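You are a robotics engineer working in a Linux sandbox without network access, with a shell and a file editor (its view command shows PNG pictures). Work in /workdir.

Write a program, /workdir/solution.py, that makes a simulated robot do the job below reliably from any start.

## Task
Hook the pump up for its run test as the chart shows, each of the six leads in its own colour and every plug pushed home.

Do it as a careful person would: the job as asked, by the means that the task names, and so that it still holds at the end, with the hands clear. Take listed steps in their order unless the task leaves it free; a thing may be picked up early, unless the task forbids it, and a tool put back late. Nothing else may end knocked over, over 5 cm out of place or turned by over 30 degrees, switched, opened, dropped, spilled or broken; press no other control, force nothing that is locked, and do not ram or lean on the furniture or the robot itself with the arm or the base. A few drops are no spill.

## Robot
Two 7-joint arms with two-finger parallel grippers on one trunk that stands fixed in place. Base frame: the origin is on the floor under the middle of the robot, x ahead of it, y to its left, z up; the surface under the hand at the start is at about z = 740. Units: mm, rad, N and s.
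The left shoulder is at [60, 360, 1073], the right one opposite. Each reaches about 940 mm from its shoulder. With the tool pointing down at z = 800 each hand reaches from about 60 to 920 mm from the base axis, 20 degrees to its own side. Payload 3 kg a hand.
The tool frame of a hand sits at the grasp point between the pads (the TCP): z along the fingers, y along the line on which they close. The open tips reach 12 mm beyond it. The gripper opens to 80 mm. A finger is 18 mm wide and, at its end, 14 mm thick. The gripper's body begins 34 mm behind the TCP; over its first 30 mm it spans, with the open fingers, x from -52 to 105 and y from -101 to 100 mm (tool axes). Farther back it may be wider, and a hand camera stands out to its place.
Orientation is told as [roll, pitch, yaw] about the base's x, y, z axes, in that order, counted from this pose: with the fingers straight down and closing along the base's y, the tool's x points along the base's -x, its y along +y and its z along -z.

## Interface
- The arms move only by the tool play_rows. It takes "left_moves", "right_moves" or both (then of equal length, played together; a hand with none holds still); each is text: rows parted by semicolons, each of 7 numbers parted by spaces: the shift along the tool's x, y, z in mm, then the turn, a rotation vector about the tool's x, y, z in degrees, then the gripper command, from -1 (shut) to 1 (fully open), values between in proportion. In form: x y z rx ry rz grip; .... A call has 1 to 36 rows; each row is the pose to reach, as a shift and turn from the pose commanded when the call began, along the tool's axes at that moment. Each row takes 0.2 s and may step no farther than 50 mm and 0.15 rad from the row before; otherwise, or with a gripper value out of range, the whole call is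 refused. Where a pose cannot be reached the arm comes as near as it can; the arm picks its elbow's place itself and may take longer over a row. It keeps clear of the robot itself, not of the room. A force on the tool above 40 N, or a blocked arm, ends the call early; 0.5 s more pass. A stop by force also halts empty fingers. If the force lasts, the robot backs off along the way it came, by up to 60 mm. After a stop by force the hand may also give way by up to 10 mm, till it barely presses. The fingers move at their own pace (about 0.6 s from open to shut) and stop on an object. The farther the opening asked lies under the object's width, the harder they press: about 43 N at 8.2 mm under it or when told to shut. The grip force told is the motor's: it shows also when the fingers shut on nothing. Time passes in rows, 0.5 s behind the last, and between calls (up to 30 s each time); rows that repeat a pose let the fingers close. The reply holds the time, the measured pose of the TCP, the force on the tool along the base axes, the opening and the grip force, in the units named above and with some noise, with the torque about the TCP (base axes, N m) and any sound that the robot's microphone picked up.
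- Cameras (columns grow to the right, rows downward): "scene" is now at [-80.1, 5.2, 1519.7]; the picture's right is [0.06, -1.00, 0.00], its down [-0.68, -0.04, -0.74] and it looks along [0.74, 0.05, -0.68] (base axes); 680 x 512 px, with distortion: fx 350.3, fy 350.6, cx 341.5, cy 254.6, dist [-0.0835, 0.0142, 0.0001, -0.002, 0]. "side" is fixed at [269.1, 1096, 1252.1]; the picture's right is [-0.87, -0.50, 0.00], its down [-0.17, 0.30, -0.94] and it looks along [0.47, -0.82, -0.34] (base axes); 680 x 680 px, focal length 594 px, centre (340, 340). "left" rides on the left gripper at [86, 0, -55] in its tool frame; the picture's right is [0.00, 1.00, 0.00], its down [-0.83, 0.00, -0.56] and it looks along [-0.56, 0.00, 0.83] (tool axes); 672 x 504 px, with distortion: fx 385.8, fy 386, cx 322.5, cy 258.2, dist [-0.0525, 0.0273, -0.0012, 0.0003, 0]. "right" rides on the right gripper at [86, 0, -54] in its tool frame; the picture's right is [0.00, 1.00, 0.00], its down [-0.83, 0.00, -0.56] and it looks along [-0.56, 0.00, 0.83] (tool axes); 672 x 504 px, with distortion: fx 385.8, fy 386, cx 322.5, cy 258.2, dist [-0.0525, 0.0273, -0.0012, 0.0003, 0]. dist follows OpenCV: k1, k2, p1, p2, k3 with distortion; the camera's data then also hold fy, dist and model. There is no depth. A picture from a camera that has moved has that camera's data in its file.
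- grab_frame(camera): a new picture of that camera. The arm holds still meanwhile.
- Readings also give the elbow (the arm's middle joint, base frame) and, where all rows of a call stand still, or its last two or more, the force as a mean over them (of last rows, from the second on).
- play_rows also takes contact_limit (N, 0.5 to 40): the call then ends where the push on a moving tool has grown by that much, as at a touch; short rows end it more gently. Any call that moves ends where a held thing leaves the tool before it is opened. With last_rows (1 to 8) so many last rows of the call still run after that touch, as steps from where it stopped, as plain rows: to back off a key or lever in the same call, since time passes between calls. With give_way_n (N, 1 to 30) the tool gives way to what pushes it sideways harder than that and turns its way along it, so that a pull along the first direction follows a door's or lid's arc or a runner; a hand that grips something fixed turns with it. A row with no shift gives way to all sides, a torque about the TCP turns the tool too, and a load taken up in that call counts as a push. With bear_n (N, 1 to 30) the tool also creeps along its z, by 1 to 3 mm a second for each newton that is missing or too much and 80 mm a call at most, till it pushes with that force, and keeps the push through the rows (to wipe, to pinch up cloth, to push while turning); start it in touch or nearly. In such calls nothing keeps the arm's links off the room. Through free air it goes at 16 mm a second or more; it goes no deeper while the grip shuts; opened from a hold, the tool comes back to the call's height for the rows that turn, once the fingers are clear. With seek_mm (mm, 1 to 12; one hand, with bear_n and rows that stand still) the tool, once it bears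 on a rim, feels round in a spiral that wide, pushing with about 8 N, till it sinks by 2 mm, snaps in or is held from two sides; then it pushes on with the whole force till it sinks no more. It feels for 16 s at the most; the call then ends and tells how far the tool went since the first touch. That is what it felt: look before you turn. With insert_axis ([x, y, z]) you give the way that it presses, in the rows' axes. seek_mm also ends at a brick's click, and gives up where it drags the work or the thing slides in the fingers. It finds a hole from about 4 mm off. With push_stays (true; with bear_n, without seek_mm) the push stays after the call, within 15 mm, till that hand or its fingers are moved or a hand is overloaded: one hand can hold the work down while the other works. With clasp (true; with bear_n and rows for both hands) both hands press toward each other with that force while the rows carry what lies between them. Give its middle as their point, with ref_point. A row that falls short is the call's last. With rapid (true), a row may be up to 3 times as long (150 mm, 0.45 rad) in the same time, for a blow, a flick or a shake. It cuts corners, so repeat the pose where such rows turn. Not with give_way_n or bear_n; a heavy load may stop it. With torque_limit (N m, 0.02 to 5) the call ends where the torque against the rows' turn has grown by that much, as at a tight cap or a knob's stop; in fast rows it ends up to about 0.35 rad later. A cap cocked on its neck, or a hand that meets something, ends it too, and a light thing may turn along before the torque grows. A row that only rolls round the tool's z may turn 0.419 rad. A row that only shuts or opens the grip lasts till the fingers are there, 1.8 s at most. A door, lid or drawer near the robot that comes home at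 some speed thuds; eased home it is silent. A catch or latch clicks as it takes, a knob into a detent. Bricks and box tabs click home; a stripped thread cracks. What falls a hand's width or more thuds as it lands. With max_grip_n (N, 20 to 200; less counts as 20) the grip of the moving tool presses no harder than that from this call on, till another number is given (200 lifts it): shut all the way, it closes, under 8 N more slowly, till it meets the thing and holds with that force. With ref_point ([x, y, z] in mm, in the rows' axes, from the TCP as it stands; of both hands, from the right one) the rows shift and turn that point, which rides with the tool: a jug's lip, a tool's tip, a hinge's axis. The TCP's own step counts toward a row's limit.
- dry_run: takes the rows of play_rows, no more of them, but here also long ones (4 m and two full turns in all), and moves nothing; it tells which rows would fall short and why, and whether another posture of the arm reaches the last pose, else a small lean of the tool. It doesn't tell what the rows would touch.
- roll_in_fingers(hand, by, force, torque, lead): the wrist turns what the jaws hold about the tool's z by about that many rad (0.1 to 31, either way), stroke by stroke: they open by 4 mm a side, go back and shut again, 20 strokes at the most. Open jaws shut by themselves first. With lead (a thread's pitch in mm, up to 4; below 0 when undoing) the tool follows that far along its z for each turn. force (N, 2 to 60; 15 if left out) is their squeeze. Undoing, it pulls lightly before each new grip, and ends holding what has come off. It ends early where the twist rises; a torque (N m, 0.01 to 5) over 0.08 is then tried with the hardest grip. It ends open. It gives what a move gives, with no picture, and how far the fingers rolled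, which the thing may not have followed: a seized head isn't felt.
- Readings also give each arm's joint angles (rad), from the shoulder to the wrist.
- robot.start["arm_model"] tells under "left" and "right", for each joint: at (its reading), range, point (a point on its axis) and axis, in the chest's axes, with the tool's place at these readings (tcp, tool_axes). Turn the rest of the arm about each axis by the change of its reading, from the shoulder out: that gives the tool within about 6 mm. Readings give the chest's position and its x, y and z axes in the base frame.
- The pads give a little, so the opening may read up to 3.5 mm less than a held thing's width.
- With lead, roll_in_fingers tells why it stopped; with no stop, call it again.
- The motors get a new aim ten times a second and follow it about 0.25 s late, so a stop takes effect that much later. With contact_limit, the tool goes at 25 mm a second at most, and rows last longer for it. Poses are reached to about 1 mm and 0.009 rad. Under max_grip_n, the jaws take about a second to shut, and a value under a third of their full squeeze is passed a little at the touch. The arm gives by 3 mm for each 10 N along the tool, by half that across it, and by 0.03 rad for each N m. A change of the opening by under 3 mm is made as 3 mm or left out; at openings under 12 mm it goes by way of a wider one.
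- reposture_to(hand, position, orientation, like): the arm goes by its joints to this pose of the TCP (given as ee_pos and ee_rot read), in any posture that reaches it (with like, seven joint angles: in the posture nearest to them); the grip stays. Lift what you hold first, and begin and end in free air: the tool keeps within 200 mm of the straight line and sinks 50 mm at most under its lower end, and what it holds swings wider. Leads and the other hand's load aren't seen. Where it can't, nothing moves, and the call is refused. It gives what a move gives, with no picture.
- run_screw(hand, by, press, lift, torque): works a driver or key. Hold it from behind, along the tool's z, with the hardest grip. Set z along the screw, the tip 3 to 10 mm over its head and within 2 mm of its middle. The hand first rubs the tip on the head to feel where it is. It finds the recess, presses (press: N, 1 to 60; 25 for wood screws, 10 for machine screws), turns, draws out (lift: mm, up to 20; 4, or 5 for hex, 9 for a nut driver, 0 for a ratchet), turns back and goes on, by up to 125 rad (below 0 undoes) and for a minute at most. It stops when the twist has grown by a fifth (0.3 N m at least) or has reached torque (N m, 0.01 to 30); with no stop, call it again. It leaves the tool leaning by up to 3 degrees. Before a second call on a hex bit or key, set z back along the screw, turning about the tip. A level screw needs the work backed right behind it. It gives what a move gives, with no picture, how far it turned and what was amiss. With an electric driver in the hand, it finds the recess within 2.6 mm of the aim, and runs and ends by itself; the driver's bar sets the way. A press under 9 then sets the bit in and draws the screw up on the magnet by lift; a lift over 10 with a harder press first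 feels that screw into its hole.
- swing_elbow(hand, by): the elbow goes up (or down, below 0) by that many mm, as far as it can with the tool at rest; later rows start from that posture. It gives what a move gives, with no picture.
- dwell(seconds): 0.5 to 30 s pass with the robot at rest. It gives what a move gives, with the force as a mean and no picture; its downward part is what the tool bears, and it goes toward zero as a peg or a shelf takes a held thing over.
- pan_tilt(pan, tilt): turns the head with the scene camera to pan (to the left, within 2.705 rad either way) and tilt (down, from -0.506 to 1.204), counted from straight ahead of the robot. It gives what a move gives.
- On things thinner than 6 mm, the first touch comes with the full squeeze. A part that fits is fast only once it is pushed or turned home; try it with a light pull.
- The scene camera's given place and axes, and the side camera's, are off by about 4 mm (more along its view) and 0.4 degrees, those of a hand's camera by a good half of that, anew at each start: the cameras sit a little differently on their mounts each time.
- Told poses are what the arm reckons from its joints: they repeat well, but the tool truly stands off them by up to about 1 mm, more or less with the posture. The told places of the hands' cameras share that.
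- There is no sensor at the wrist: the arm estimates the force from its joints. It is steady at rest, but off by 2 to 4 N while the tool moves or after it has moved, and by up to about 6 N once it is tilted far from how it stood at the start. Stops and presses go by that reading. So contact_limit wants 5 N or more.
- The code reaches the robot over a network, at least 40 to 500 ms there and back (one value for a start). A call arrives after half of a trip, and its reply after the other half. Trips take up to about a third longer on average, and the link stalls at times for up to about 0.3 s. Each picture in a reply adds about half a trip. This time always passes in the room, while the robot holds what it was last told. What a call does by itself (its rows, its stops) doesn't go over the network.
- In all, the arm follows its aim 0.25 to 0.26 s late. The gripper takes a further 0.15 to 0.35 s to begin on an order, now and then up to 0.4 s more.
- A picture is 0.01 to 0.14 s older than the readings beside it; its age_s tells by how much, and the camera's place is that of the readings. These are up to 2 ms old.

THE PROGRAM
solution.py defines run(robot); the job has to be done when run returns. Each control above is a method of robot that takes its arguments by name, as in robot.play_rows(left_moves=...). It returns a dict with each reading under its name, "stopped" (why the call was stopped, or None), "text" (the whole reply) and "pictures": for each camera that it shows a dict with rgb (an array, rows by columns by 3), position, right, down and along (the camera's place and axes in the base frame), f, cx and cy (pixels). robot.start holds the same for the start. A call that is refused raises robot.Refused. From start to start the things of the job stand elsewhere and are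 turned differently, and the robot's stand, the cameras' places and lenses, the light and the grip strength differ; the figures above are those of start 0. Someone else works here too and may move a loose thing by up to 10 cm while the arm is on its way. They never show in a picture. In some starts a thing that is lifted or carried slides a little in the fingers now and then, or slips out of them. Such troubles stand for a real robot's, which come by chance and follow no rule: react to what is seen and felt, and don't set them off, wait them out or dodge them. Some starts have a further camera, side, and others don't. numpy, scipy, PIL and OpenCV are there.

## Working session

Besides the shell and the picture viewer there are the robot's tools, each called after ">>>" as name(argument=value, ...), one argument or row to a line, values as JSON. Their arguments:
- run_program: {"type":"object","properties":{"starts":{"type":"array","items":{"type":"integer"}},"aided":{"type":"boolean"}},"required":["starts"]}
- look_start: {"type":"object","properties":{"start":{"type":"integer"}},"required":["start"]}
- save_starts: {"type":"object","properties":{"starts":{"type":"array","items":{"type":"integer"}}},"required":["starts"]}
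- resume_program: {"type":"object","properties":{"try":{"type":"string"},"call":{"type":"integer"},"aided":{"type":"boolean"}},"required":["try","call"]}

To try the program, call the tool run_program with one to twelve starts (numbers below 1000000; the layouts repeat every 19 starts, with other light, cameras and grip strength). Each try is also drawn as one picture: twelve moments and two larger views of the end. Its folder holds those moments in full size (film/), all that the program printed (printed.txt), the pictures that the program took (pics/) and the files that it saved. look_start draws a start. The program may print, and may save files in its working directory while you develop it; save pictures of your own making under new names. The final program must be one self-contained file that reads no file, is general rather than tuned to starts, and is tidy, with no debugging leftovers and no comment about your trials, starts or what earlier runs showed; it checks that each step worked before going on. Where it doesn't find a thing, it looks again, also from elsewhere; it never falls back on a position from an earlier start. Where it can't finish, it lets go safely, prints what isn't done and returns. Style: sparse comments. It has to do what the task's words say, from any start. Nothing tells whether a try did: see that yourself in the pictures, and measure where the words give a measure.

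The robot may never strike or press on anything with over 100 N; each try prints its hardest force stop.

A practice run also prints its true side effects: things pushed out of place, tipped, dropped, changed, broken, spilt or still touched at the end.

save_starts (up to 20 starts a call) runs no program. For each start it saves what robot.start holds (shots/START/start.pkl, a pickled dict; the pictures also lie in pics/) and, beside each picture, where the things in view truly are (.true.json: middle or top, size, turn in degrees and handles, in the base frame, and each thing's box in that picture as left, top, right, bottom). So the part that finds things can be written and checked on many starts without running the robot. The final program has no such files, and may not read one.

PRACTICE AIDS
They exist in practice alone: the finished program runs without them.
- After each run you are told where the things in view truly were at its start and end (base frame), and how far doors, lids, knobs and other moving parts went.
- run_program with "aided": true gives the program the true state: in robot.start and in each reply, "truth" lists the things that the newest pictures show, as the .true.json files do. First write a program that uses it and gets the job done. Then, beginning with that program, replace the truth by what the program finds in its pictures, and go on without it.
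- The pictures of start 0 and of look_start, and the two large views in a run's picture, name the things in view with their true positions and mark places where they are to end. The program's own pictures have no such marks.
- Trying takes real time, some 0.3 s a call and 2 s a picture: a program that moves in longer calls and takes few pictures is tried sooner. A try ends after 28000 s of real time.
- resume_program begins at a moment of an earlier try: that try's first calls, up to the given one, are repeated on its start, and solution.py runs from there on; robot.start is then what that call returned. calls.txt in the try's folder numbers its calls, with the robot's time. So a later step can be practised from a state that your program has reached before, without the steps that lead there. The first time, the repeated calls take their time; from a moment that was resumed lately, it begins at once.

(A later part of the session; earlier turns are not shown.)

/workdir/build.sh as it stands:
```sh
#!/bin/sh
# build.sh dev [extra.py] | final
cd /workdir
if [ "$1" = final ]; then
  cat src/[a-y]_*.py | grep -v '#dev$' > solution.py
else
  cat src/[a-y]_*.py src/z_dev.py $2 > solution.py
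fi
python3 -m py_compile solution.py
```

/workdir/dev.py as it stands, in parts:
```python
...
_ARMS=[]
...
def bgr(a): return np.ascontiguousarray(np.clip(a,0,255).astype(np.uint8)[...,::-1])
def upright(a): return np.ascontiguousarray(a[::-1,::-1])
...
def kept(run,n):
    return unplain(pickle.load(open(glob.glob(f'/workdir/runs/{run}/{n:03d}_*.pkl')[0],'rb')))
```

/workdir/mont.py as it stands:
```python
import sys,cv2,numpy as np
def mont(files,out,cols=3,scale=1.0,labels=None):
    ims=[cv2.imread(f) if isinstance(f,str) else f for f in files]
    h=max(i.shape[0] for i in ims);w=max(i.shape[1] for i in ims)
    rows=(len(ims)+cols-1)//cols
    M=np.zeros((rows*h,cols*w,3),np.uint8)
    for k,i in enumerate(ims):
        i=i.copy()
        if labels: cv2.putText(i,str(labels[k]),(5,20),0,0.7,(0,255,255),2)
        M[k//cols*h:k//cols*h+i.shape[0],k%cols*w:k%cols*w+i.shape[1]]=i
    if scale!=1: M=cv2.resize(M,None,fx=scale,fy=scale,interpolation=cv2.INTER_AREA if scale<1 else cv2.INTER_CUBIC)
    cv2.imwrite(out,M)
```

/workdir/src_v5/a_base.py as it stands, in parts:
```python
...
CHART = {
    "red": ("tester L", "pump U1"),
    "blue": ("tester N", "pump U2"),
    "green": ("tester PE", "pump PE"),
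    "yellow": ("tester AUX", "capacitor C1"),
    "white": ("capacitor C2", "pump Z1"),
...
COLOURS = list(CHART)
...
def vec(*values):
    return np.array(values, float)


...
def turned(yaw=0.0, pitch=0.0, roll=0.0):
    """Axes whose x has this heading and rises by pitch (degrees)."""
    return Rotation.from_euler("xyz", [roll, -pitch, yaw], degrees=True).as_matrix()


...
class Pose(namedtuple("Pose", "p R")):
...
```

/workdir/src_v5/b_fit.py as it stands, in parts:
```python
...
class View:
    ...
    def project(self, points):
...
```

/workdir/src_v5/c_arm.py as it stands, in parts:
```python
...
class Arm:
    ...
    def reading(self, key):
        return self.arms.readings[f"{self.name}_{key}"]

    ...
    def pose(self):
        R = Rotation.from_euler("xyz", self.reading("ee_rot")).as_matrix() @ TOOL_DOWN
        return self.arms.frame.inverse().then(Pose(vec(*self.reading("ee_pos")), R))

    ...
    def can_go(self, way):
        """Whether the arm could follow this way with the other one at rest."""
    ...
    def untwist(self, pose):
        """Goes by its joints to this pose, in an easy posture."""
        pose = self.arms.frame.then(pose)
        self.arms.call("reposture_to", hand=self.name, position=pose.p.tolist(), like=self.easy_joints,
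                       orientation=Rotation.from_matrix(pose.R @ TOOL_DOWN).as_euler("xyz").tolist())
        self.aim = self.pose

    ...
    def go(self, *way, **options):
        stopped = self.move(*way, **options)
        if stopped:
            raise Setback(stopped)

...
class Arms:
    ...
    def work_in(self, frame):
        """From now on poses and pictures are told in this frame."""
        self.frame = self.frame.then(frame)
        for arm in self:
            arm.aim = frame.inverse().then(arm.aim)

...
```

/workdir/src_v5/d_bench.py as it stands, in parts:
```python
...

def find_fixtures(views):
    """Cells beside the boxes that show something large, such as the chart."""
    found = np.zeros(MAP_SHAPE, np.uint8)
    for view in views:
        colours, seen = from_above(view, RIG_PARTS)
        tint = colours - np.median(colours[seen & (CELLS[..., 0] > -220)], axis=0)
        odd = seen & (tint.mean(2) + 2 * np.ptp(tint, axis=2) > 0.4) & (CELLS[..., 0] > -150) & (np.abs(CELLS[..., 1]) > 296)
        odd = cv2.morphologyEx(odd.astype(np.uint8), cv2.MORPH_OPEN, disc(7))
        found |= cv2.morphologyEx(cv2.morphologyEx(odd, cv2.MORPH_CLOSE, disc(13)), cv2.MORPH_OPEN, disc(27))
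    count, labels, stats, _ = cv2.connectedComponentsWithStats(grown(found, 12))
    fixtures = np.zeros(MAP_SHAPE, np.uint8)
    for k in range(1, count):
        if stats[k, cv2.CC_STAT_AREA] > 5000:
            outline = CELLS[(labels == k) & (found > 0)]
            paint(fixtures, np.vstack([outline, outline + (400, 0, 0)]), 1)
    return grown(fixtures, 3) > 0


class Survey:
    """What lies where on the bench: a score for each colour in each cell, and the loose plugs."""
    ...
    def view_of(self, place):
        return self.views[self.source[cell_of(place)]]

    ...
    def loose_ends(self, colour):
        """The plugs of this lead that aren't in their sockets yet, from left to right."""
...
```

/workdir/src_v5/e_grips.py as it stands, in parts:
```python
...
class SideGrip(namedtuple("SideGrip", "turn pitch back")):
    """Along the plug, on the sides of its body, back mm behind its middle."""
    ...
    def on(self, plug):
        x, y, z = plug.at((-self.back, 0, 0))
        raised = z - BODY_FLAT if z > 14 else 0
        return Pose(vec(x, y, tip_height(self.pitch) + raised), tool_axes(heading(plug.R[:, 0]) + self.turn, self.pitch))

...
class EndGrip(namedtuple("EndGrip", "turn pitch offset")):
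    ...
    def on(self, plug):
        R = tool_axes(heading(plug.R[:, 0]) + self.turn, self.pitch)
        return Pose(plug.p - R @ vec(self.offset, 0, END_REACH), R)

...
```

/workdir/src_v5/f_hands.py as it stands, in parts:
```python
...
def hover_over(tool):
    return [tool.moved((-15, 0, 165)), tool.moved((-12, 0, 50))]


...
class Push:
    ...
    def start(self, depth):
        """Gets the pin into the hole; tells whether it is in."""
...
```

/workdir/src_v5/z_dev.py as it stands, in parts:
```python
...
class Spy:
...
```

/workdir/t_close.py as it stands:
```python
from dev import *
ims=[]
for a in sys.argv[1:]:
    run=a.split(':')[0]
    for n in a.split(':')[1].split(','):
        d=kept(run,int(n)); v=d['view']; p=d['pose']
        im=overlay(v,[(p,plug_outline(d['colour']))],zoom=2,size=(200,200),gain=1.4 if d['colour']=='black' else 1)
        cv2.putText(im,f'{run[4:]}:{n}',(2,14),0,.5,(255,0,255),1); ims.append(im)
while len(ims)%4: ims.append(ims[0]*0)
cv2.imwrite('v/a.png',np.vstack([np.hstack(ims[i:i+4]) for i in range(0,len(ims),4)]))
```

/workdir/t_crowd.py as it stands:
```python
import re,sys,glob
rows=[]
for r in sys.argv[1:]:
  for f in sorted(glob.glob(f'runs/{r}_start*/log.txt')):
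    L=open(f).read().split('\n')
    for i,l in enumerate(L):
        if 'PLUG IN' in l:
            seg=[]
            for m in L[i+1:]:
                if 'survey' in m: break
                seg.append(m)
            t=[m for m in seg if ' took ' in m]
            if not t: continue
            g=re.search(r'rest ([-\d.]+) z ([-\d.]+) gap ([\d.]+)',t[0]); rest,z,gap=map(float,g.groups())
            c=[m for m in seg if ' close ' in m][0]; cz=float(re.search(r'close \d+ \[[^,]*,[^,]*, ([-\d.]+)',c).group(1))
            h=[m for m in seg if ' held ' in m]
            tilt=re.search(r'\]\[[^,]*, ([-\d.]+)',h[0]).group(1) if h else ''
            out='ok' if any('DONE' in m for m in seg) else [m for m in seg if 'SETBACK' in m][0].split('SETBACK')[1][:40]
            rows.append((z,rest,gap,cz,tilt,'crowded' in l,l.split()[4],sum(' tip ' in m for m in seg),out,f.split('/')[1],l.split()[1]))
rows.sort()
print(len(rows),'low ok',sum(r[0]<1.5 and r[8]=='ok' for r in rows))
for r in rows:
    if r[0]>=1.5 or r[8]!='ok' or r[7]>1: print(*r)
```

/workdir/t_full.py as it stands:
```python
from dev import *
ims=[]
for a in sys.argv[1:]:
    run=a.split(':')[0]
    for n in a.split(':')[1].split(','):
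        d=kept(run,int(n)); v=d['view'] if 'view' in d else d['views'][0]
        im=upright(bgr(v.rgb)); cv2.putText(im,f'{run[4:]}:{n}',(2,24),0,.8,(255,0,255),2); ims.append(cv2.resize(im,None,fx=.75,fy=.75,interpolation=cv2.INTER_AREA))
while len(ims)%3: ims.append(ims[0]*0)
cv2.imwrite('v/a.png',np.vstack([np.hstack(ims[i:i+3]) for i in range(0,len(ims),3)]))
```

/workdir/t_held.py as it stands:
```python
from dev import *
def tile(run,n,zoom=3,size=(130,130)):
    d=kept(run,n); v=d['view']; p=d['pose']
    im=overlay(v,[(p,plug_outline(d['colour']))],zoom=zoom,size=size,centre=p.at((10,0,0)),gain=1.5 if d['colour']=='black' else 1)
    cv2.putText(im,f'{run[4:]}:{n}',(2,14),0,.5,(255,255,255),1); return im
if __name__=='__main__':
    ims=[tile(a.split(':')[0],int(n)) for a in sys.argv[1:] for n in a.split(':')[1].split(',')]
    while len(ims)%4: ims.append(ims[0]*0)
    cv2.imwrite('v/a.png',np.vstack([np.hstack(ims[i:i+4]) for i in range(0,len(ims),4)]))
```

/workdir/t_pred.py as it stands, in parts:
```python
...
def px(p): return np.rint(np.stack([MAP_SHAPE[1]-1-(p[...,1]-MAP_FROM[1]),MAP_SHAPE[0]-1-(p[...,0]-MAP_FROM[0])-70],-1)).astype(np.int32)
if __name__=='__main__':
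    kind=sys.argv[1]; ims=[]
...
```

```bash
cd /workdir && sed -i "s/tilt=re.search(r'\\\\\]\\\\\[\[^,\]\*, (\[-\\\\d.\]+)',h\[0\]).group(1) if h else ''/tilt=re.search(r'\\\\]\\\\[[^,]*, ([-\\\\d.]+)',h[0]+'][0, 99').group(1) if h else ''/" t_crowd.py && python3 t_crowd.py 018 021; ls runs/021_start2 | grep -v pkl; python3 t_full.py 021_start2:38,39,57,58 2>&1 | tail -1
```

```text
205 low ok 103
-3.77 -3.77 12.6 12.3 -16.6 False red 0  the plug sat badly in the fingers 021_start1 c719]
-3.7 -3.8 12.6 12.1 -14.7 False red 0  the plug sat badly in the fingers 021_start1 c739]
0.0 -0.1 12.6 9.8 -13.6 False white 0  the plug sat badly in the fingers 021_start2 c526]
-0.0 -0.0 11.2 9.3 5.8 False yellow 0  a hand fell short of its aim 021_start2 c304]
0.16 0.06 11.3 6.7 15.8 False white 0  the plug sat badly in the fingers 018_start7 c201]
0.21 0.11 12.2 5.7 99 False black 0  stopped in row 5 (left hand): the held  021_start2 c471]
0.3 0.2 12.2 9.1 8.4 False black 6  the plug sat badly in the fingers 018_start2 c903]
0.81 0.81 12.4 6.5 -0.4 False white 2 ok 021_start4 c218]
1.0 1.0 12.5 9.3 -15.2 False red 0  the plug sat badly in the fingers 018_start4 c870]
1.01 1.01 12.2 7.2 -4.7 False red 2 ok 018_start2 c533]
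1.35 1.15 11.2 9.0 0.4 False blue 2 ok 021_start5 c457]
1.54 1.34 12.6 8.2 -0.0 False white 1 ok 021_start5 c193]
1.57 1.37 12.6 8.1 0.2 False red 1 ok 021_start1 c777]
1.65 1.65 12.5 7.9 -0.6 False red 1 ok 018_start3 c157]
1.65 1.65 12.8 8.0 -0.2 False black 1 ok 021_start10 c318]
1.66 1.66 12.5 8.3 0.8 False white 1 ok 018_start3 c446]
1.66 1.66 12.5 8.7 0.2 False white 1 ok 018_start3 c290]
1.75 1.65 12.5 8.2 -0.5 False yellow 1 ok 021_start10 c142]
1.75 1.75 12.5 8.4 1.4 False green 1 ok 021_start10 c442]
1.79 1.79 12.4 8.9 -0.5 False red 1 ok 021_start1 c170]
1.81 1.81 12.5 8.1 0.4 False black 1 ok 021_start13 c355]
1.81 1.81 12.5 8.5 -0.3 False yellow 1 ok 021_start13 c150]
1.85 1.75 12.5 8.4 0.3 False red 1 ok 021_start10 c366]
1.85 1.75 12.5 9.8 4.5 False blue 1 ok 021_start10 c240]
1.85 1.85 12.5 7.3 -1.4 False black 1 ok 021_start10 c342]
1.86 1.86 12.5 8.1 1.9 False yellow 1 ok 018_start3 c380]
1.91 1.91 12.5 8.3 -0.1 False green 1 ok 021_start13 c376]
1.96 1.86 12.5 8.2 -0.3 False blue 1 ok 018_start3 c202]
1.96 1.96 12.5 7.6 0.5 False black 1 ok 021_start13 c218]
1.97 1.97 12.5 8.5 2.0 False green 1 ok 018_start3 c332]
1.99 1.99 12.6 9.4 0.8 False white 1 ok 021_start1 c253]
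2.0 2.0 12.5 8.4 -0.3 False red 1 ok 021_start13 c264]
2.04 1.94 12.5 8.5 0.0 False green 1 ok 021_start10 c417]
2.04 1.94 12.8 8.3 -0.4 False white 1 ok 021_start10 c216]
2.07 2.07 12.5 8.4 0.8 False blue 1 ok 018_start3 c489]
2.09 2.09 12.4 8.9 -0.1 False green 1 ok 021_start1 c698]
2.09 2.09 12.4 9.0 -0.6 False yellow 1 ok 021_start1 c277]
2.1 2.1 12.5 8.6 0.0 False yellow 1 ok 021_start13 c308]
2.11 2.11 12.5 8.7 -0.2 False red 1 ok 021_start13 c397]
2.17 2.17 12.5 8.9 0.1 False yellow 1 ok 018_start3 c403]
2.19 2.19 12.6 9.1 -0.2 False green 1 ok 018_start1 c499]
2.2 2.2 12.5 8.1 0.6 False blue 1 ok 021_start13 c243]
2.21 2.21 12.5 9.0 0.1 False blue 1 ok 021_start13 c129]
2.27 1.87 12.5 8.7 2.2 False red 1 ok 018_start3 c179]
2.27 2.27 12.5 7.3 -2.4 False black 1 ok 018_start3 c256]
2.3 2.3 12.5 8.8 0.4 False green 1 ok 021_start13 c286]
2.39 2.39 12.5 8.4 -0.9 False white 1 ok 021_start13 c173]
2.46 2.36 12.5 7.4 -10.3 False white 1 ok 018_start3 c224]
2.5 2.4 12.2 6.4 -0.4 True white 1 ok 021_start14 c127]
2.77 3.07 12.4 5.8 0.5 True black 1 ok 018_start7 c147]
2.8 2.8 11.9 7.1 10.2 True black 6  the plug sat badly in the fingers 021_start2 c725]
3.0 3.2 12.2 6.4 0.1 True black 1 ok 018_start2 c133]
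3.01 2.91 12.2 6.4 -0.2 True green 1 ok 018_start2 c765]
3.01 3.11 12.2 6.4 -0.1 True black 1 ok 018_start2 c159]
3.1 3.0 12.2 7.8 -0.9 True white 1 ok 021_start2 c589]
3.2 2.9 12.2 6.5 -0.4 True red 1 ok 021_start2 c349]
3.2 3.0 10.8 8.0 -1.4 False black 6  the plug sat badly in the fingers 021_start2 c793]
3.2 3.0 11.2 7.0 99 True black 0  stopped in row 6 (right hand): the held 021_start2 c779]
3.21 2.21 12.2 6.3 0.3 False red 1 ok 021_start2 c193]
3.36 3.46 12.4 7.8 -3.8 False blue 1 ok 018_start7 c242]
3.42 3.52 12.3 9.1 -0.0 False red 1 ok 018_start1 c277]
3.44 3.24 10.8 6.6 -0.0 True black 1 ok 018_start6 c169]
3.46 3.46 12.4 6.8 0.2 True green 1 ok 018_start7 c294]
3.51 3.51 12.4 8.2 -0.8 False black 1 ok 021_start1 c631]
3.6 4.1 12.2 7.1 -9.0 True black 4 ok 018_start2 c956]
3.61 3.71 12.4 8.6 0.1 False white 1 ok 021_start1 c608]
3.61 3.71 12.4 9.2 -0.1 False green 1 ok 018_start1 c303]
3.62 3.62 12.4 9.5 0.2 False yellow 1 ok 021_start1 c653]
3.68 3.58 12.4 8.1 0.3 False black 1 ok 018_start1 c345]
3.7 1.4 12.3 8.8 7.8 True green 1 ok 021_start12 c454]
3.71 3.51 12.0 6.8 -1.1 False yellow 1 ok 018_start4 c607]
3.71 3.71 12.4 10.2 -0.2 False yellow 1 ok 018_start1 c463]
3.76 1.26 10.8 5.5 -0.5 True red 1 ok 018_start9 c210]
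3.76 3.96 11.1 7.5 -0.5 True white 1 ok 018_start7 c359]
3.78 3.98 12.2 7.8 6.7 True blue 1 ok 018_start8 c529]
3.81 3.71 10.8 7.6 5.7 True blue 1 ok 021_start2 c278]
3.81 3.71 12.4 9.6 0.3 False green 1 ok 021_start1 c675]
3.82 3.82 12.4 10.6 -0.3 False blue 1 ok 018_start1 c534]
3.98 4.28 12.2 7.5 -0.4 True white 1 ok 018_start4 c185]
4.05 4.15 12.5 9.9 -3.2 True white 1 ok 021_start10 c168]
4.07 4.67 12.2 6.9 -0.1 True black 1 ok 018_start4 c211]
4.08 4.28 12.2 7.4 -1.0 True green 1 ok 018_start4 c434]
4.16 4.36 12.2 7.8 1.9 True white 1 ok 021_start5 c301]
4.18 0.78 12.2 7.6 3.7 True white 1 ok 018_start8 c352]
4.18 4.18 12.2 7.1 -0.2 True white 1 ok 021_start4 c253]
4.24 4.24 12.6 7.9 -0.1 True blue 1 ok 018_start6 c326]
4.36 4.56 12.2 8.4 3.9 False black 1 ok 021_start5 c326]
4.49 2.09 11.2 4.9 -11.6 True black 0  the plug sat badly in the fingers 021_start14 c493]
4.65 4.45 11.5 5.8 -0.0 True blue 1 ok 018_start9 c279]
4.66 4.76 12.6 7.4 -0.6 True red 1 ok 021_start5 c254]
4.8 1.2 0.0 6.6  True green 0  the fingers didn't close on the plug 021_start12 c440]
4.8 1.5 11.2 5.0 0.2 True blue 1 ok 021_start12 c147]
4.91 5.41 12.5 8.7 -0.2 True white 1 ok 021_start13 c195]
4.96 5.16 12.5 8.1 -0.3 True green 1 ok 018_start3 c357]
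4.98 3.58 12.3 10.2 -0.1 False blue 1 ok 021_start1 c301]
4.99 5.39 12.4 8.6 0.5 True black 1 ok 021_start1 c148]
5.15 5.25 12.5 8.2 0.3 True blue 1 ok 021_start10 c390]
5.47 5.27 10.8 4.1 -8.8 True black 6  the plug sat badly in the fingers 018_start3 c106]
5.49 5.59 12.4 9.1 99 True green 0  stopped in row 10 (right hand): the hel 018_start1 c328]
5.75 5.85 12.5 8.1 -0.4 True red 1 ok 021_start10 c266]
5.8 5.7 12.4 9.0 -0.8 True blue 1 ok 021_start1 c583]
6.87 1.57 0.0 4.2  True yellow 0  the fingers didn't close on the plug 018_start9 c303]
7.31 7.51 11.1 11.3 -2.5 True red 0  the plug sat badly in the fingers 021_start1 c230]
7.71 7.81 12.4 9.9 8.0 True red 0  the plug sat badly in the fingers 021_start1 c201]
7.79 2.09 0.0 5.1  True yellow 0  the fingers didn't close on the plug 021_start14 c228]
calls.txt
film
film.png
log.txt
pics
printed.txt
solution.py
```

```bash
cd /workdir && for f in runs/018_start*/log.txt runs/021_start*/log.txt; do python3 - $f <<'EOF'
import sys,re,numpy as np
L=open(sys.argv[1]).read().split('\n'); fr=[l for l in L if ' frame ' in l][0]
out={'left':[],'right':[]}; mo={'left':[],'right':[]}; arm=None
for l in L:
    if 'PLUG IN' in l: arm='left' if ' left ' in l else 'right'; cr='crowded' in l
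    elif 'RELAY' in l: arm=None
    elif arm and ' took ' in l and not cr: out[arm].append(float(re.search(r'rest ([-\d.]+)',l).group(1)))
    elif arm and ' mouth ' in l: mo[arm].append([float(x) for x in re.search(r'mouth \[([^\]]*)',l).group(1).split(',')])
print(sys.argv[1][5:16],re.search(r'frame (\[[^\]]*\])',fr).group(1),*[f"{a} rest {np.median(v):.1f} ({np.min(v):.1f}) mouth {np.median(mo[a],0)[1:].round(1)}" for a,v in out.items() if v])
EOF
done
```

```text
018_start1/ [784.5, -1.8, 738.0] left rest 3.7 (3.5) mouth [1.6 2.7] right rest 2.2 (2.2) mouth [1.2 1.9]
018_start2/ [784.1, 0.2, 740.3] left rest 0.0 (-0.2) mouth [-0.3  0. ] right rest 0.1 (0.1) mouth [0.2 0. ]
018_start3/ [783.3, -0.3, 738.1] left rest 2.1 (1.9) mouth [1.  2.7] right rest 1.7 (1.6) mouth [0.8 1.4]
018_start4/ [786.0, -1.8, 739.5] left rest 0.9 (0.8) mouth [1.5 0.3] right rest 0.9 (0.9) mouth [1.  0.7]
018_start6/ [786.7, 49.1, 740.1] left rest -0.1 (-0.3) mouth [-1.1  0.7] right rest 0.3 (0.2) mouth [0.6 0.6]
018_start7/ [787.0, -0.8, 740.6] left rest -0.3 (-0.4) mouth [ 0.5 -0.1] right rest 0.1 (-0.2) mouth [0.1 0.2]
018_start8/ [784.6, 51.1, 739.9] left rest 0.8 (0.7) mouth [-0.5  0.6] right rest 0.4 (0.4) mouth [-0.2  0.8]
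018_start9/ [783.1, -1.5, 742.3] left rest -2.1 (-2.2) mouth [ 1.4 -2.4] right rest -1.8 (-1.8) mouth [ 2.  -1.5]
021_start1/ [784.5, -1.8, 738.0] left rest 3.5 (-3.8) mouth [1.2 2.4] right rest 2.0 (1.8) mouth [1.6 1.8]
021_start10 [785.3, -0.2, 738.5] left rest 1.9 (1.9) mouth [0.3 2. ] right rest 1.8 (1.6) mouth [-0.1  1.6]
021_start12 [783.2, 51.3, 742.7] left rest -2.3 (-2.3) mouth [-1.3 -2. ] right rest -2.3 (-2.3) mouth [-0.4 -1.8]
021_start13 [787.8, -0.6, 738.3] left rest 2.2 (2.0) mouth [0.2 1.6] right rest 1.9 (1.8) mouth [-1.2  1.2]
021_start14 [782.5, -0.7, 741.8] left rest -1.6 (-1.8) mouth [ 0.4 -2. ] right rest -1.4 (-1.6) mouth [ 0.7 -0.9]
021_start2/ [784.1, 0.2, 740.3] left rest 0.0 (-0.2) mouth [-0.4  0. ] right rest -0.1 (-0.2) mouth [-0.1 -0.2]
021_start4/ [786.0, -1.8, 739.5] left rest 0.8 (0.7) mouth [1.4 0.2] right rest 0.9 (0.7) mouth [1.2 0.8]
021_start5/ [785.9, -2.6, 739.3] left rest 1.2 (1.0) mouth [2.8 1.9] right rest 0.7 (0.6) mouth [2.  0.9]
```

```bash
cd /workdir && cat > t_black.py <<'EOF'
import re,sys,glob
for r in sys.argv[1:]:
  for f in sorted(glob.glob(f'runs/{r}_start*/log.txt')):
    L=open(f).read().split('\n')
    for i,l in enumerate(L):
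        if 'PLUG IN black' in l:
            seg=[]
            for m in L[i+1:]:
                if 'survey' in m: break
                seg.append(m)
            h=[re.search(r'held (\d+) \[[^\]]*\]\[[^,]*, ([-\d.]+)[^\]]*\] ([\d.]+)',m) for m in seg if ' held ' in m]
            h=[x.groups() for x in h if x]
            if not h: continue
            p=[re.search(r'-> ([-\d.]+)',m).group(1) for m in seg if ' push 10' in m]
            if len(p)==1 and float(p[0])>6 and min(float(x[2]) for x in h)>.55: continue
            print(f.split('/')[1],' '.join(f'{a}:{b}/{c}' for a,b,c in h[:3]),'|',' '.join(p),'ok' if any('DONE' in m for m in seg) else 'FAIL')
EOF
python3 t_black.py 016 018 021; grep -c "PLUG IN black" runs/0{16,18,21}_*/log.txt | awk -F: '{s+=$2} END {print s}'
```

```text
016_start0 28:2.2/0.46 29:0.8/0.71 | 9.02 ok
016_start11 38:-3.3/0.48 39:-6.8/0.39 40:-3.9/0.30 | 1.83 2.24 2.08 2.57 2.91 2.87 FAIL
016_start11 66:-5.8/0.38 67:-3.9/0.36 | 7.22 ok
016_start4 28:0.7/0.85 29:-0.2/0.77 | 3.96 ok
018_start1 32:0.3/0.53 33:-2.0/0.50 | 7.76 ok
018_start2 101:8.4/0.79 102:0.7/0.68 103:0.1/0.64 |  FAIL
018_start2 110:-9.0/0.33 111:-0.1/0.09 112:-0.2/0.22 | -0.43 0.56 -0.47 6.08 ok
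018_start3 16:-8.8/0.26 17:-0.4/0.14 18:0.1/0.20 | -2.65 -2.23 -2.25 -2.15 -2.05 -1.76 FAIL
018_start3 41:-2.4/0.13 42:-3.2/0.39 | 4.68 ok
018_start7 16:0.9/0.76 17:3.9/0.47 | 7.95 ok
018_start7 20:0.5/0.82 21:-0.1/0.72 | 3.81 ok
021_start14 70:-11.6/0.62 |  FAIL
021_start14 75:-6.3/0.32 76:0.1/0.24 | 2.38 ok
021_start2 85:10.2/0.44 86:10.2/0.41 87:10.1/0.41 | 0.36 0.46 0.45 0.43 0.45 0.46 FAIL
021_start2 96:-1.4/0.29 97:-5.9/0.38 98:-5.9/0.38 | 0.95 0.95 0.75 0.96 1.01 0.29 FAIL
021_start4 20:-0.1/0.83 21:-0.2/0.78 | 5.88 ok
49
```

```bash
cd /workdir && sed -i 's/size=(130,130)/size=(130,150)/' t_held.py && python3 t_held.py 016_start11:38,39,66 018_start2:110,111 018_start3:16,17,41 021_start14:70,75,76 021_start4:20
```

```text
(no output)
```

View /workdir/v/a.png

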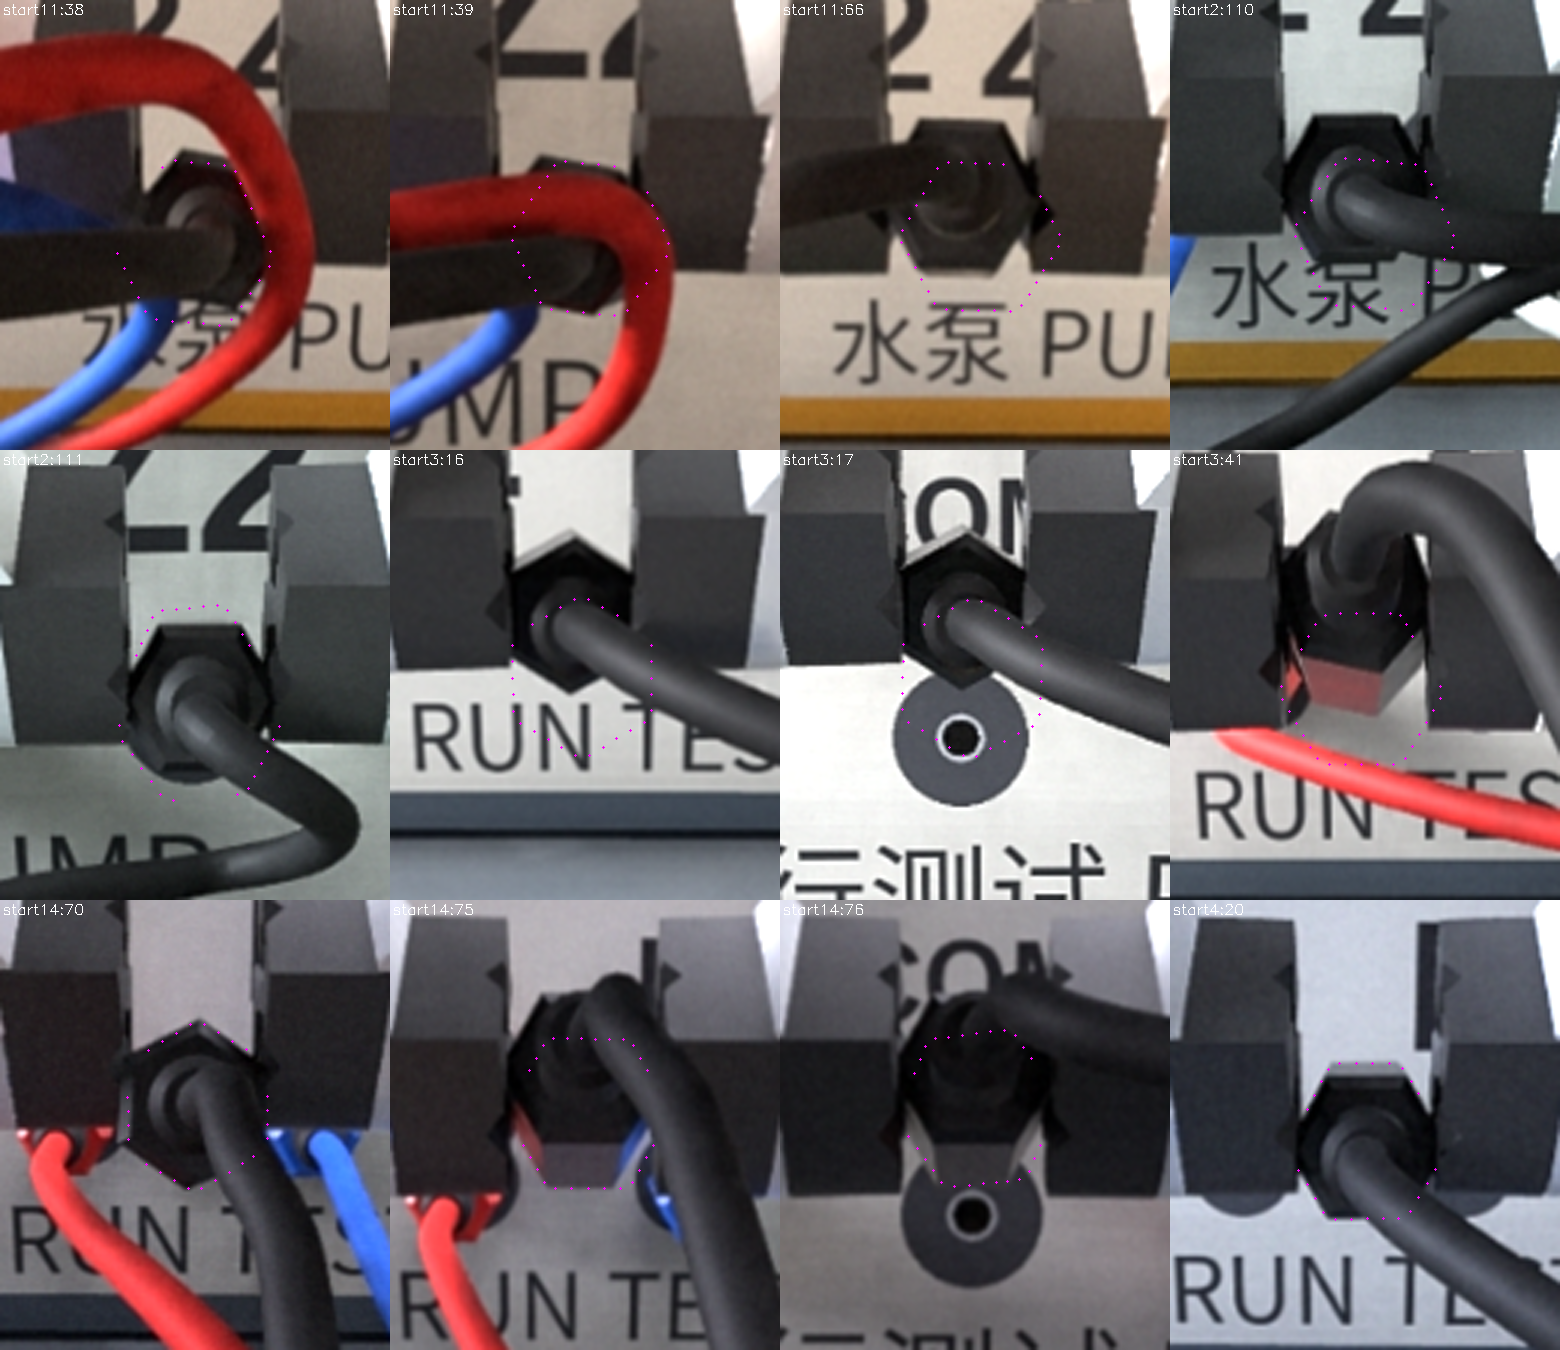

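```bash
cd /workdir
cat x7.py | head -40; cat > x8.py <<'EOF'


def run(robot):
    robot = Spy(robot)
    arms = Arms(robot); _ARMS.append(arms)
    arms.work_in(Pose(vec(784.1, 0.2, 740.3), np.eye(3)))
    L, R = arms.both
    print('chest', robot.start['chest position'], robot.start['chest axes'])
    print({k: v for k, v in robot.start['arm_model']['right'].items()} if 'arm_model' in robot.start else 'no model')
    def test(tag):
        print(tag, 'L', L.reading('joint angles'), L.reading('elbow'), 'R', R.reading('joint angles'), R.reading('elbow'))
        for y in (-250, -330, -400, -440, -500):
            out = []
            for yaw in (-55, -70, -86, -100, -115):
                tool = SideGrip(0, 29, 8).on(Pose(vec(-182, y, 6), turned(yaw)))
                out.append(R.can_go([*hover_over(tool), tool]))
            print(y, out)
    test('now')
    post = R.aim
    R.go(R.rest); test('rest')
    R.easy_joints = [0.264, 0.007, 0.072, 2.047, 0.0, 1.087, 0.335]
    R.untwist(R.rest); test('untwisted')
    R.go(post); test('post again')
EOF
./build.sh dev x8.py
```

```text
def run(robot):
    robot = Spy(robot)
    arms = Arms(robot); _ARMS.append(arms)
    arms.work_in(Pose(vec(784.1, 0.2, 740.3), turned(-0.2)))
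    arm = arms.both[1]; arm.opening = 36
    def show(tag, pic=True):
        print(tag, arm.pose.p.round(), arm.angles(arm.pose).round(), arm.force.round(1), arm.gap, [l for l in arms.readings["text"].split("\n") if l.startswith("heard")], (arms.readings["stopped"] or "")[:80])
        if pic: robot.grab_frame(camera="right")
    show("start")
    arm.opening = 50
    pose = arm.pose.moved((10, 0, -15))
    arm.move(pose); show("slack")
    turn = Rotation.align_vectors([unit(vec(1.4, 0, -1))], [pose.R[:, 2]])[0].as_rotvec()
    pose = pose.swung(pose.p, turn)
    arm.move(pose, contact_limit=20); show("tilt")
    arm.move(pose.moved((-20, 0, 30)), contact_limit=14); show("draw")
    arm.move(pose.moved((-60, 0, 100)), contact_limit=14); show("draw")
    arm.move(arm.aim.moved((-30, 0, 140)), contact_limit=14); show("rise")
```

>>> resume_program(
  try="021_start2",
  call=213,
)

```text
start 2: the program ran to its end; ended at 326 s after 103 calls; force stops 1, the hardest at 40 N; side effects: none; picture: runs/022_start2/film.png
truly, at the start (base frame, mm): red test lead middle [724.0, -25.0, 743.0]; red test plug middle [695.0, 251.0, 746.0], turned 1.0 degrees; red test plug middle [751.0, -302.0, 746.0], turned -174.0 degrees; blue test lead middle [695.0, -59.0, 745.0]; blue test plug middle [770.0, 208.0, 746.0], turned -24.0 degrees; blue test plug middle [675.0, -337.0, 746.0], turned -177.0 degrees; green test lead middle [612.0, 73.0, 743.0]; green test plug middle [615.0, 353.0, 746.0], turned -1.0 degrees; green test plug middle [609.0, -206.0, 746.0], turned 179.0 degrees; yellow test lead middle [581.0, -5.0, 743.0]; yellow test plug middle [578.0, 275.0, 746.0], turned 1.0 degrees; yellow test plug middle [585.0, -284.0, 746.0],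 turned -179.0 degrees; white test lead middle [738.0, 119.0, 743.0]; white test plug middle [717.0, 398.0, 746.0], turned 4.0 degrees; white test plug middle [758.0, -159.0, 746.0], turned -176.0 degrees; black test lead middle [662.0, -74.0, 744.0]
truly, at the end (base frame, mm): red test lead middle [633.0, 12.0, 750.0]; red test plug middle [773.0, 190.0, 782.0], turned -90.0 degrees; red test plug middle [628.0, -255.0, 746.0], turned -176.0 degrees; blue test lead middle [629.0, -163.0, 745.0]; blue test plug middle [654.0, 115.0, 746.0], turned -2.0 degrees; blue test plug middle [601.0, -439.0, 746.0], turned -177.0 degrees; green test lead middle [612.0, 73.0, 743.0]; green test plug middle [615.0, 353.0, 746.0], turned -1.0 degrees; green test plug middle [609.0, -206.0, 746.0], turned 179.0 degrees; yellow test lead middle [581.0, -5.0, 743.0]; yellow test plug middle [578.0, 275.0, 746.0], turned 1.0 degrees; yellow test plug middle [585.0, -284.0, 746.0], turned -179.0 degrees; white test lead middle [656.0, 18.0, 765.0]; white test plug middle [774.0, -19.0, 782.0], turned -90.0 degrees; white test plug middle [578.0, -138.0, 750.0], turned -37.0 degrees; black test lead middle [636.0, -89.0, 743.0]
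chest [-0.0, -0.1, 1073.1] [[1.0, 0.0001, 0.0001], [-0.0001, 1.0, 0.0], [-0.0001, 0.0, 1.0]]
{'at': [0.23876, 0.25028, 0.07767, 1.76069, -0.02147, 1.13132, 0.32323], 'range': [[-2.86234, 2.86234], [-1.72788, 1.72788], [-2.86234, 2.86234], [0.10472, 3.03687], [-2.86234, 2.86234], [-0.57596, 3.12414], [-3.64774, 2.07694]], 'point': [[60.0, -360.0, 0.0], [60.0, -360.0, 0.0], [136.0, -341.5, 306.2], [211.9, -316.4, 285.8], [575.3, -196.6, 197.1], [575.3, -196.6, 197.1], [658.8, -168.7, 90.1]], 'axis': [[0.0, 0.0, 1.0], [-0.2365, 0.9716, 0.0], [0.2406, 0.0586, 0.9689], [-0.3089, 0.9509, 0.0192], [0.8582, 0.2874, -0.4253], [-0.3176, 0.9482, -0.0002], [0.0002, -0.0001, -1.0]], 'slides': [False, False, False, False, False, False, False], 'tcp': [658.8, -168.7, -9.9], 'tool_axes': [[-1.0, 0.0001, -0.0002], [0.0001, 1.0, -0.0001], [0.0002, -0.0001, -1.0]]}
now L [0.063, 0.408, 0.148, 1.618, -0.007, 1.368, 0.204] [258.9, 334.9, 1331.0] R [2.51, -0.679, -2.075, 1.593, -0.482, 1.473, 0.522] [288.1, -437.0, 1293.9]
-250 [False, False, False, False, False]
-330 [True, False, False, False, False]
-400 [True, False, False, False, False]
-440 [True, True, False, False, False]
-500 [True, True, False, False, False]
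rest L [0.065, 0.407, 0.148, 1.62, -0.009, 1.367, 0.206] [258.9, 334.9, 1331.0] R [0.883, -0.719, -0.944, 2.41, -0.593, 1.264, 0.276] [2.0, -534.9, 1342.1]
-250 [True, True, True, True, True]
-330 [True, True, True, True, True]
-400 [True, True, True, True, True]
-440 [True, True, True, True, True]
-500 [True, True, True, True, True]
untwisted L [0.065, 0.408, 0.148, 1.618, -0.009, 1.367, 0.206] [258.9, 334.9, 1331.0] R [0.148, -0.421, -0.335, 2.443, -0.15, 1.103, -0.089] [7.0, -394.9, 1392.9]
-250 [True, True, True, True, True]
-330 [True, True, True, True, True]
-400 [True, True, True, True, True]
-440 [True, True, True, True, True]
-500 [True, True, True, True, True]
post again L [0.065, 0.408, 0.147, 1.618, -0.009, 1.367, 0.206] [258.9, 334.9, 1331.0] R [0.321, 0.408, -0.148, 1.621, 0.101, 1.381, 0.147] [254.1, -307.9, 1330.8]
-250 [True, True, True, True, True]
-330 [True, True, True, True, True]
-400 [True, True, True, True, True]
-440 [True, True, True, True, True]
-500 [True, True, True, True, True]
```

```bash
cd /workdir; cat > t_miss.py <<'EOF'
from dev import *
import re
from multiprocessing import Pool
def one(a):
    run,n=a
    d=kept(run,n); sv=Survey(d['views'],d['fixtures'],d['edge'],d['plugged']); out=[]
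    for c in COLOURS:
        Survey.notes.clear()
        free=[s for s in CHART[c] if s not in d['plugged']]
        P=sv.loose_ends(c)
        if sum(p.seen for p in P)<len(free):
            lost=[p for p in P if not p.seen]
            txt=f"{run}:{n} {c} {[x[1:] for x in Survey.notes]} lost {[(p.pose.p[:2].round().tolist(),p.hanging,int(p.unseen_cord)) for p in lost]}"
            im=None
            if lost:
                v=sv.view_of(lost[0].pose.p); uv=v.project(lost[0].pose.p)
                im=upright(cv2.resize(bgr(cv2.getRectSubPix(v.rgb,(130,100),(float(uv[0]),float(uv[1])))),None,fx=2,fy=2,interpolation=cv2.INTER_CUBIC))
                cv2.putText(im,f'{run[1:3]}_{run[9:]}:{n} {c}',(2,14),0,.5,(255,0,255),1)
            out.append((txt,im))
    return out
if __name__=='__main__':
    jobs=[]
    for r in sys.argv[1:]:
        for f in sorted(glob.glob(f'runs/{r}*/log.txt')):
            for n,a,b in re.findall(r'survey (\d+) (\d+) loose (\d+) in',open(f).read()):
                if int(a)+int(b)<12: jobs.append((f.split('/')[1],int(n)))
    print(len(jobs)); seen=set(); ims=[]
    for res in Pool(2).map(one,jobs):
        for txt,im in res:
            key=(txt.split(':')[0],txt.split()[1],tuple(int(float(x)//25) for x in re.findall(r'-?\d+\.0',txt.split('lost')[1])[:2]))
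            if key in seen: continue
            seen.add(key); print(txt)
            if im is not None: ims.append(im)
    while len(ims)%6: ims.append(ims[0]*0)
    cv2.imwrite('v/a.png',np.vstack([np.hstack(ims[i:i+6]) for i in range(0,len(ims),6)]))
EOF
python3 t_miss.py 021
```

```text
36
021_start1:30 blue [(1.91, 1.0)] lost [([-157.0, 143.0], np.False_, 100)]
021_start1:33 blue [(1.95, 1.0)] lost [([-114.0, -110.0], np.False_, 0)]
021_start1:45 red [] lost [([-255.0, 79.0], np.True_, 222)]
021_start1:49 blue [] lost [([-96.0, -146.0], np.False_, 0)]
021_start10:4 white [(1.52, 1.0)] lost [([-62.0, -157.0], np.False_, 0)]
021_start10:20 yellow [] lost [([-126.0, 210.0], np.False_, 37)]
021_start10:24 yellow [] lost []
021_start12:36 white [(1.81, 1.0)] lost [([-79.0, -112.0], np.False_, 0)]
021_start14:46 black [(1.94, 0.93)] lost [([-156.0, 216.0], np.False_, 0)]
021_start14:48 black [(1.92, 0.9)] lost [([-176.0, 191.0], np.False_, 0)]
021_start2:12 green [(1.92, 1.0)] lost [([-165.0, -235.0], np.False_, 0)]
021_start2:22 blue [(1.86, 1.0)] lost [([-119.0, 143.0], np.False_, 0)]
021_start2:32 yellow [(1.91, 1.0)] lost [([-194.0, -332.0], np.False_, 0)]
021_start2:56 white [(1.18, 0.19)] lost [([-255.0, -56.0], np.True_, 330)]
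021_start2:63 white [(1.15, 0.36)] lost [([-106.0, -15.0], np.False_, 100)]
021_start2:125 black [(1.26, 0.23), (1.25, 0.3)] lost [([3.0, -307.0], np.False_, 0)]
021_start4:2 yellow [(1.76, 1.0)] lost [([-250.0, -9.0], np.True_, 128)]
```

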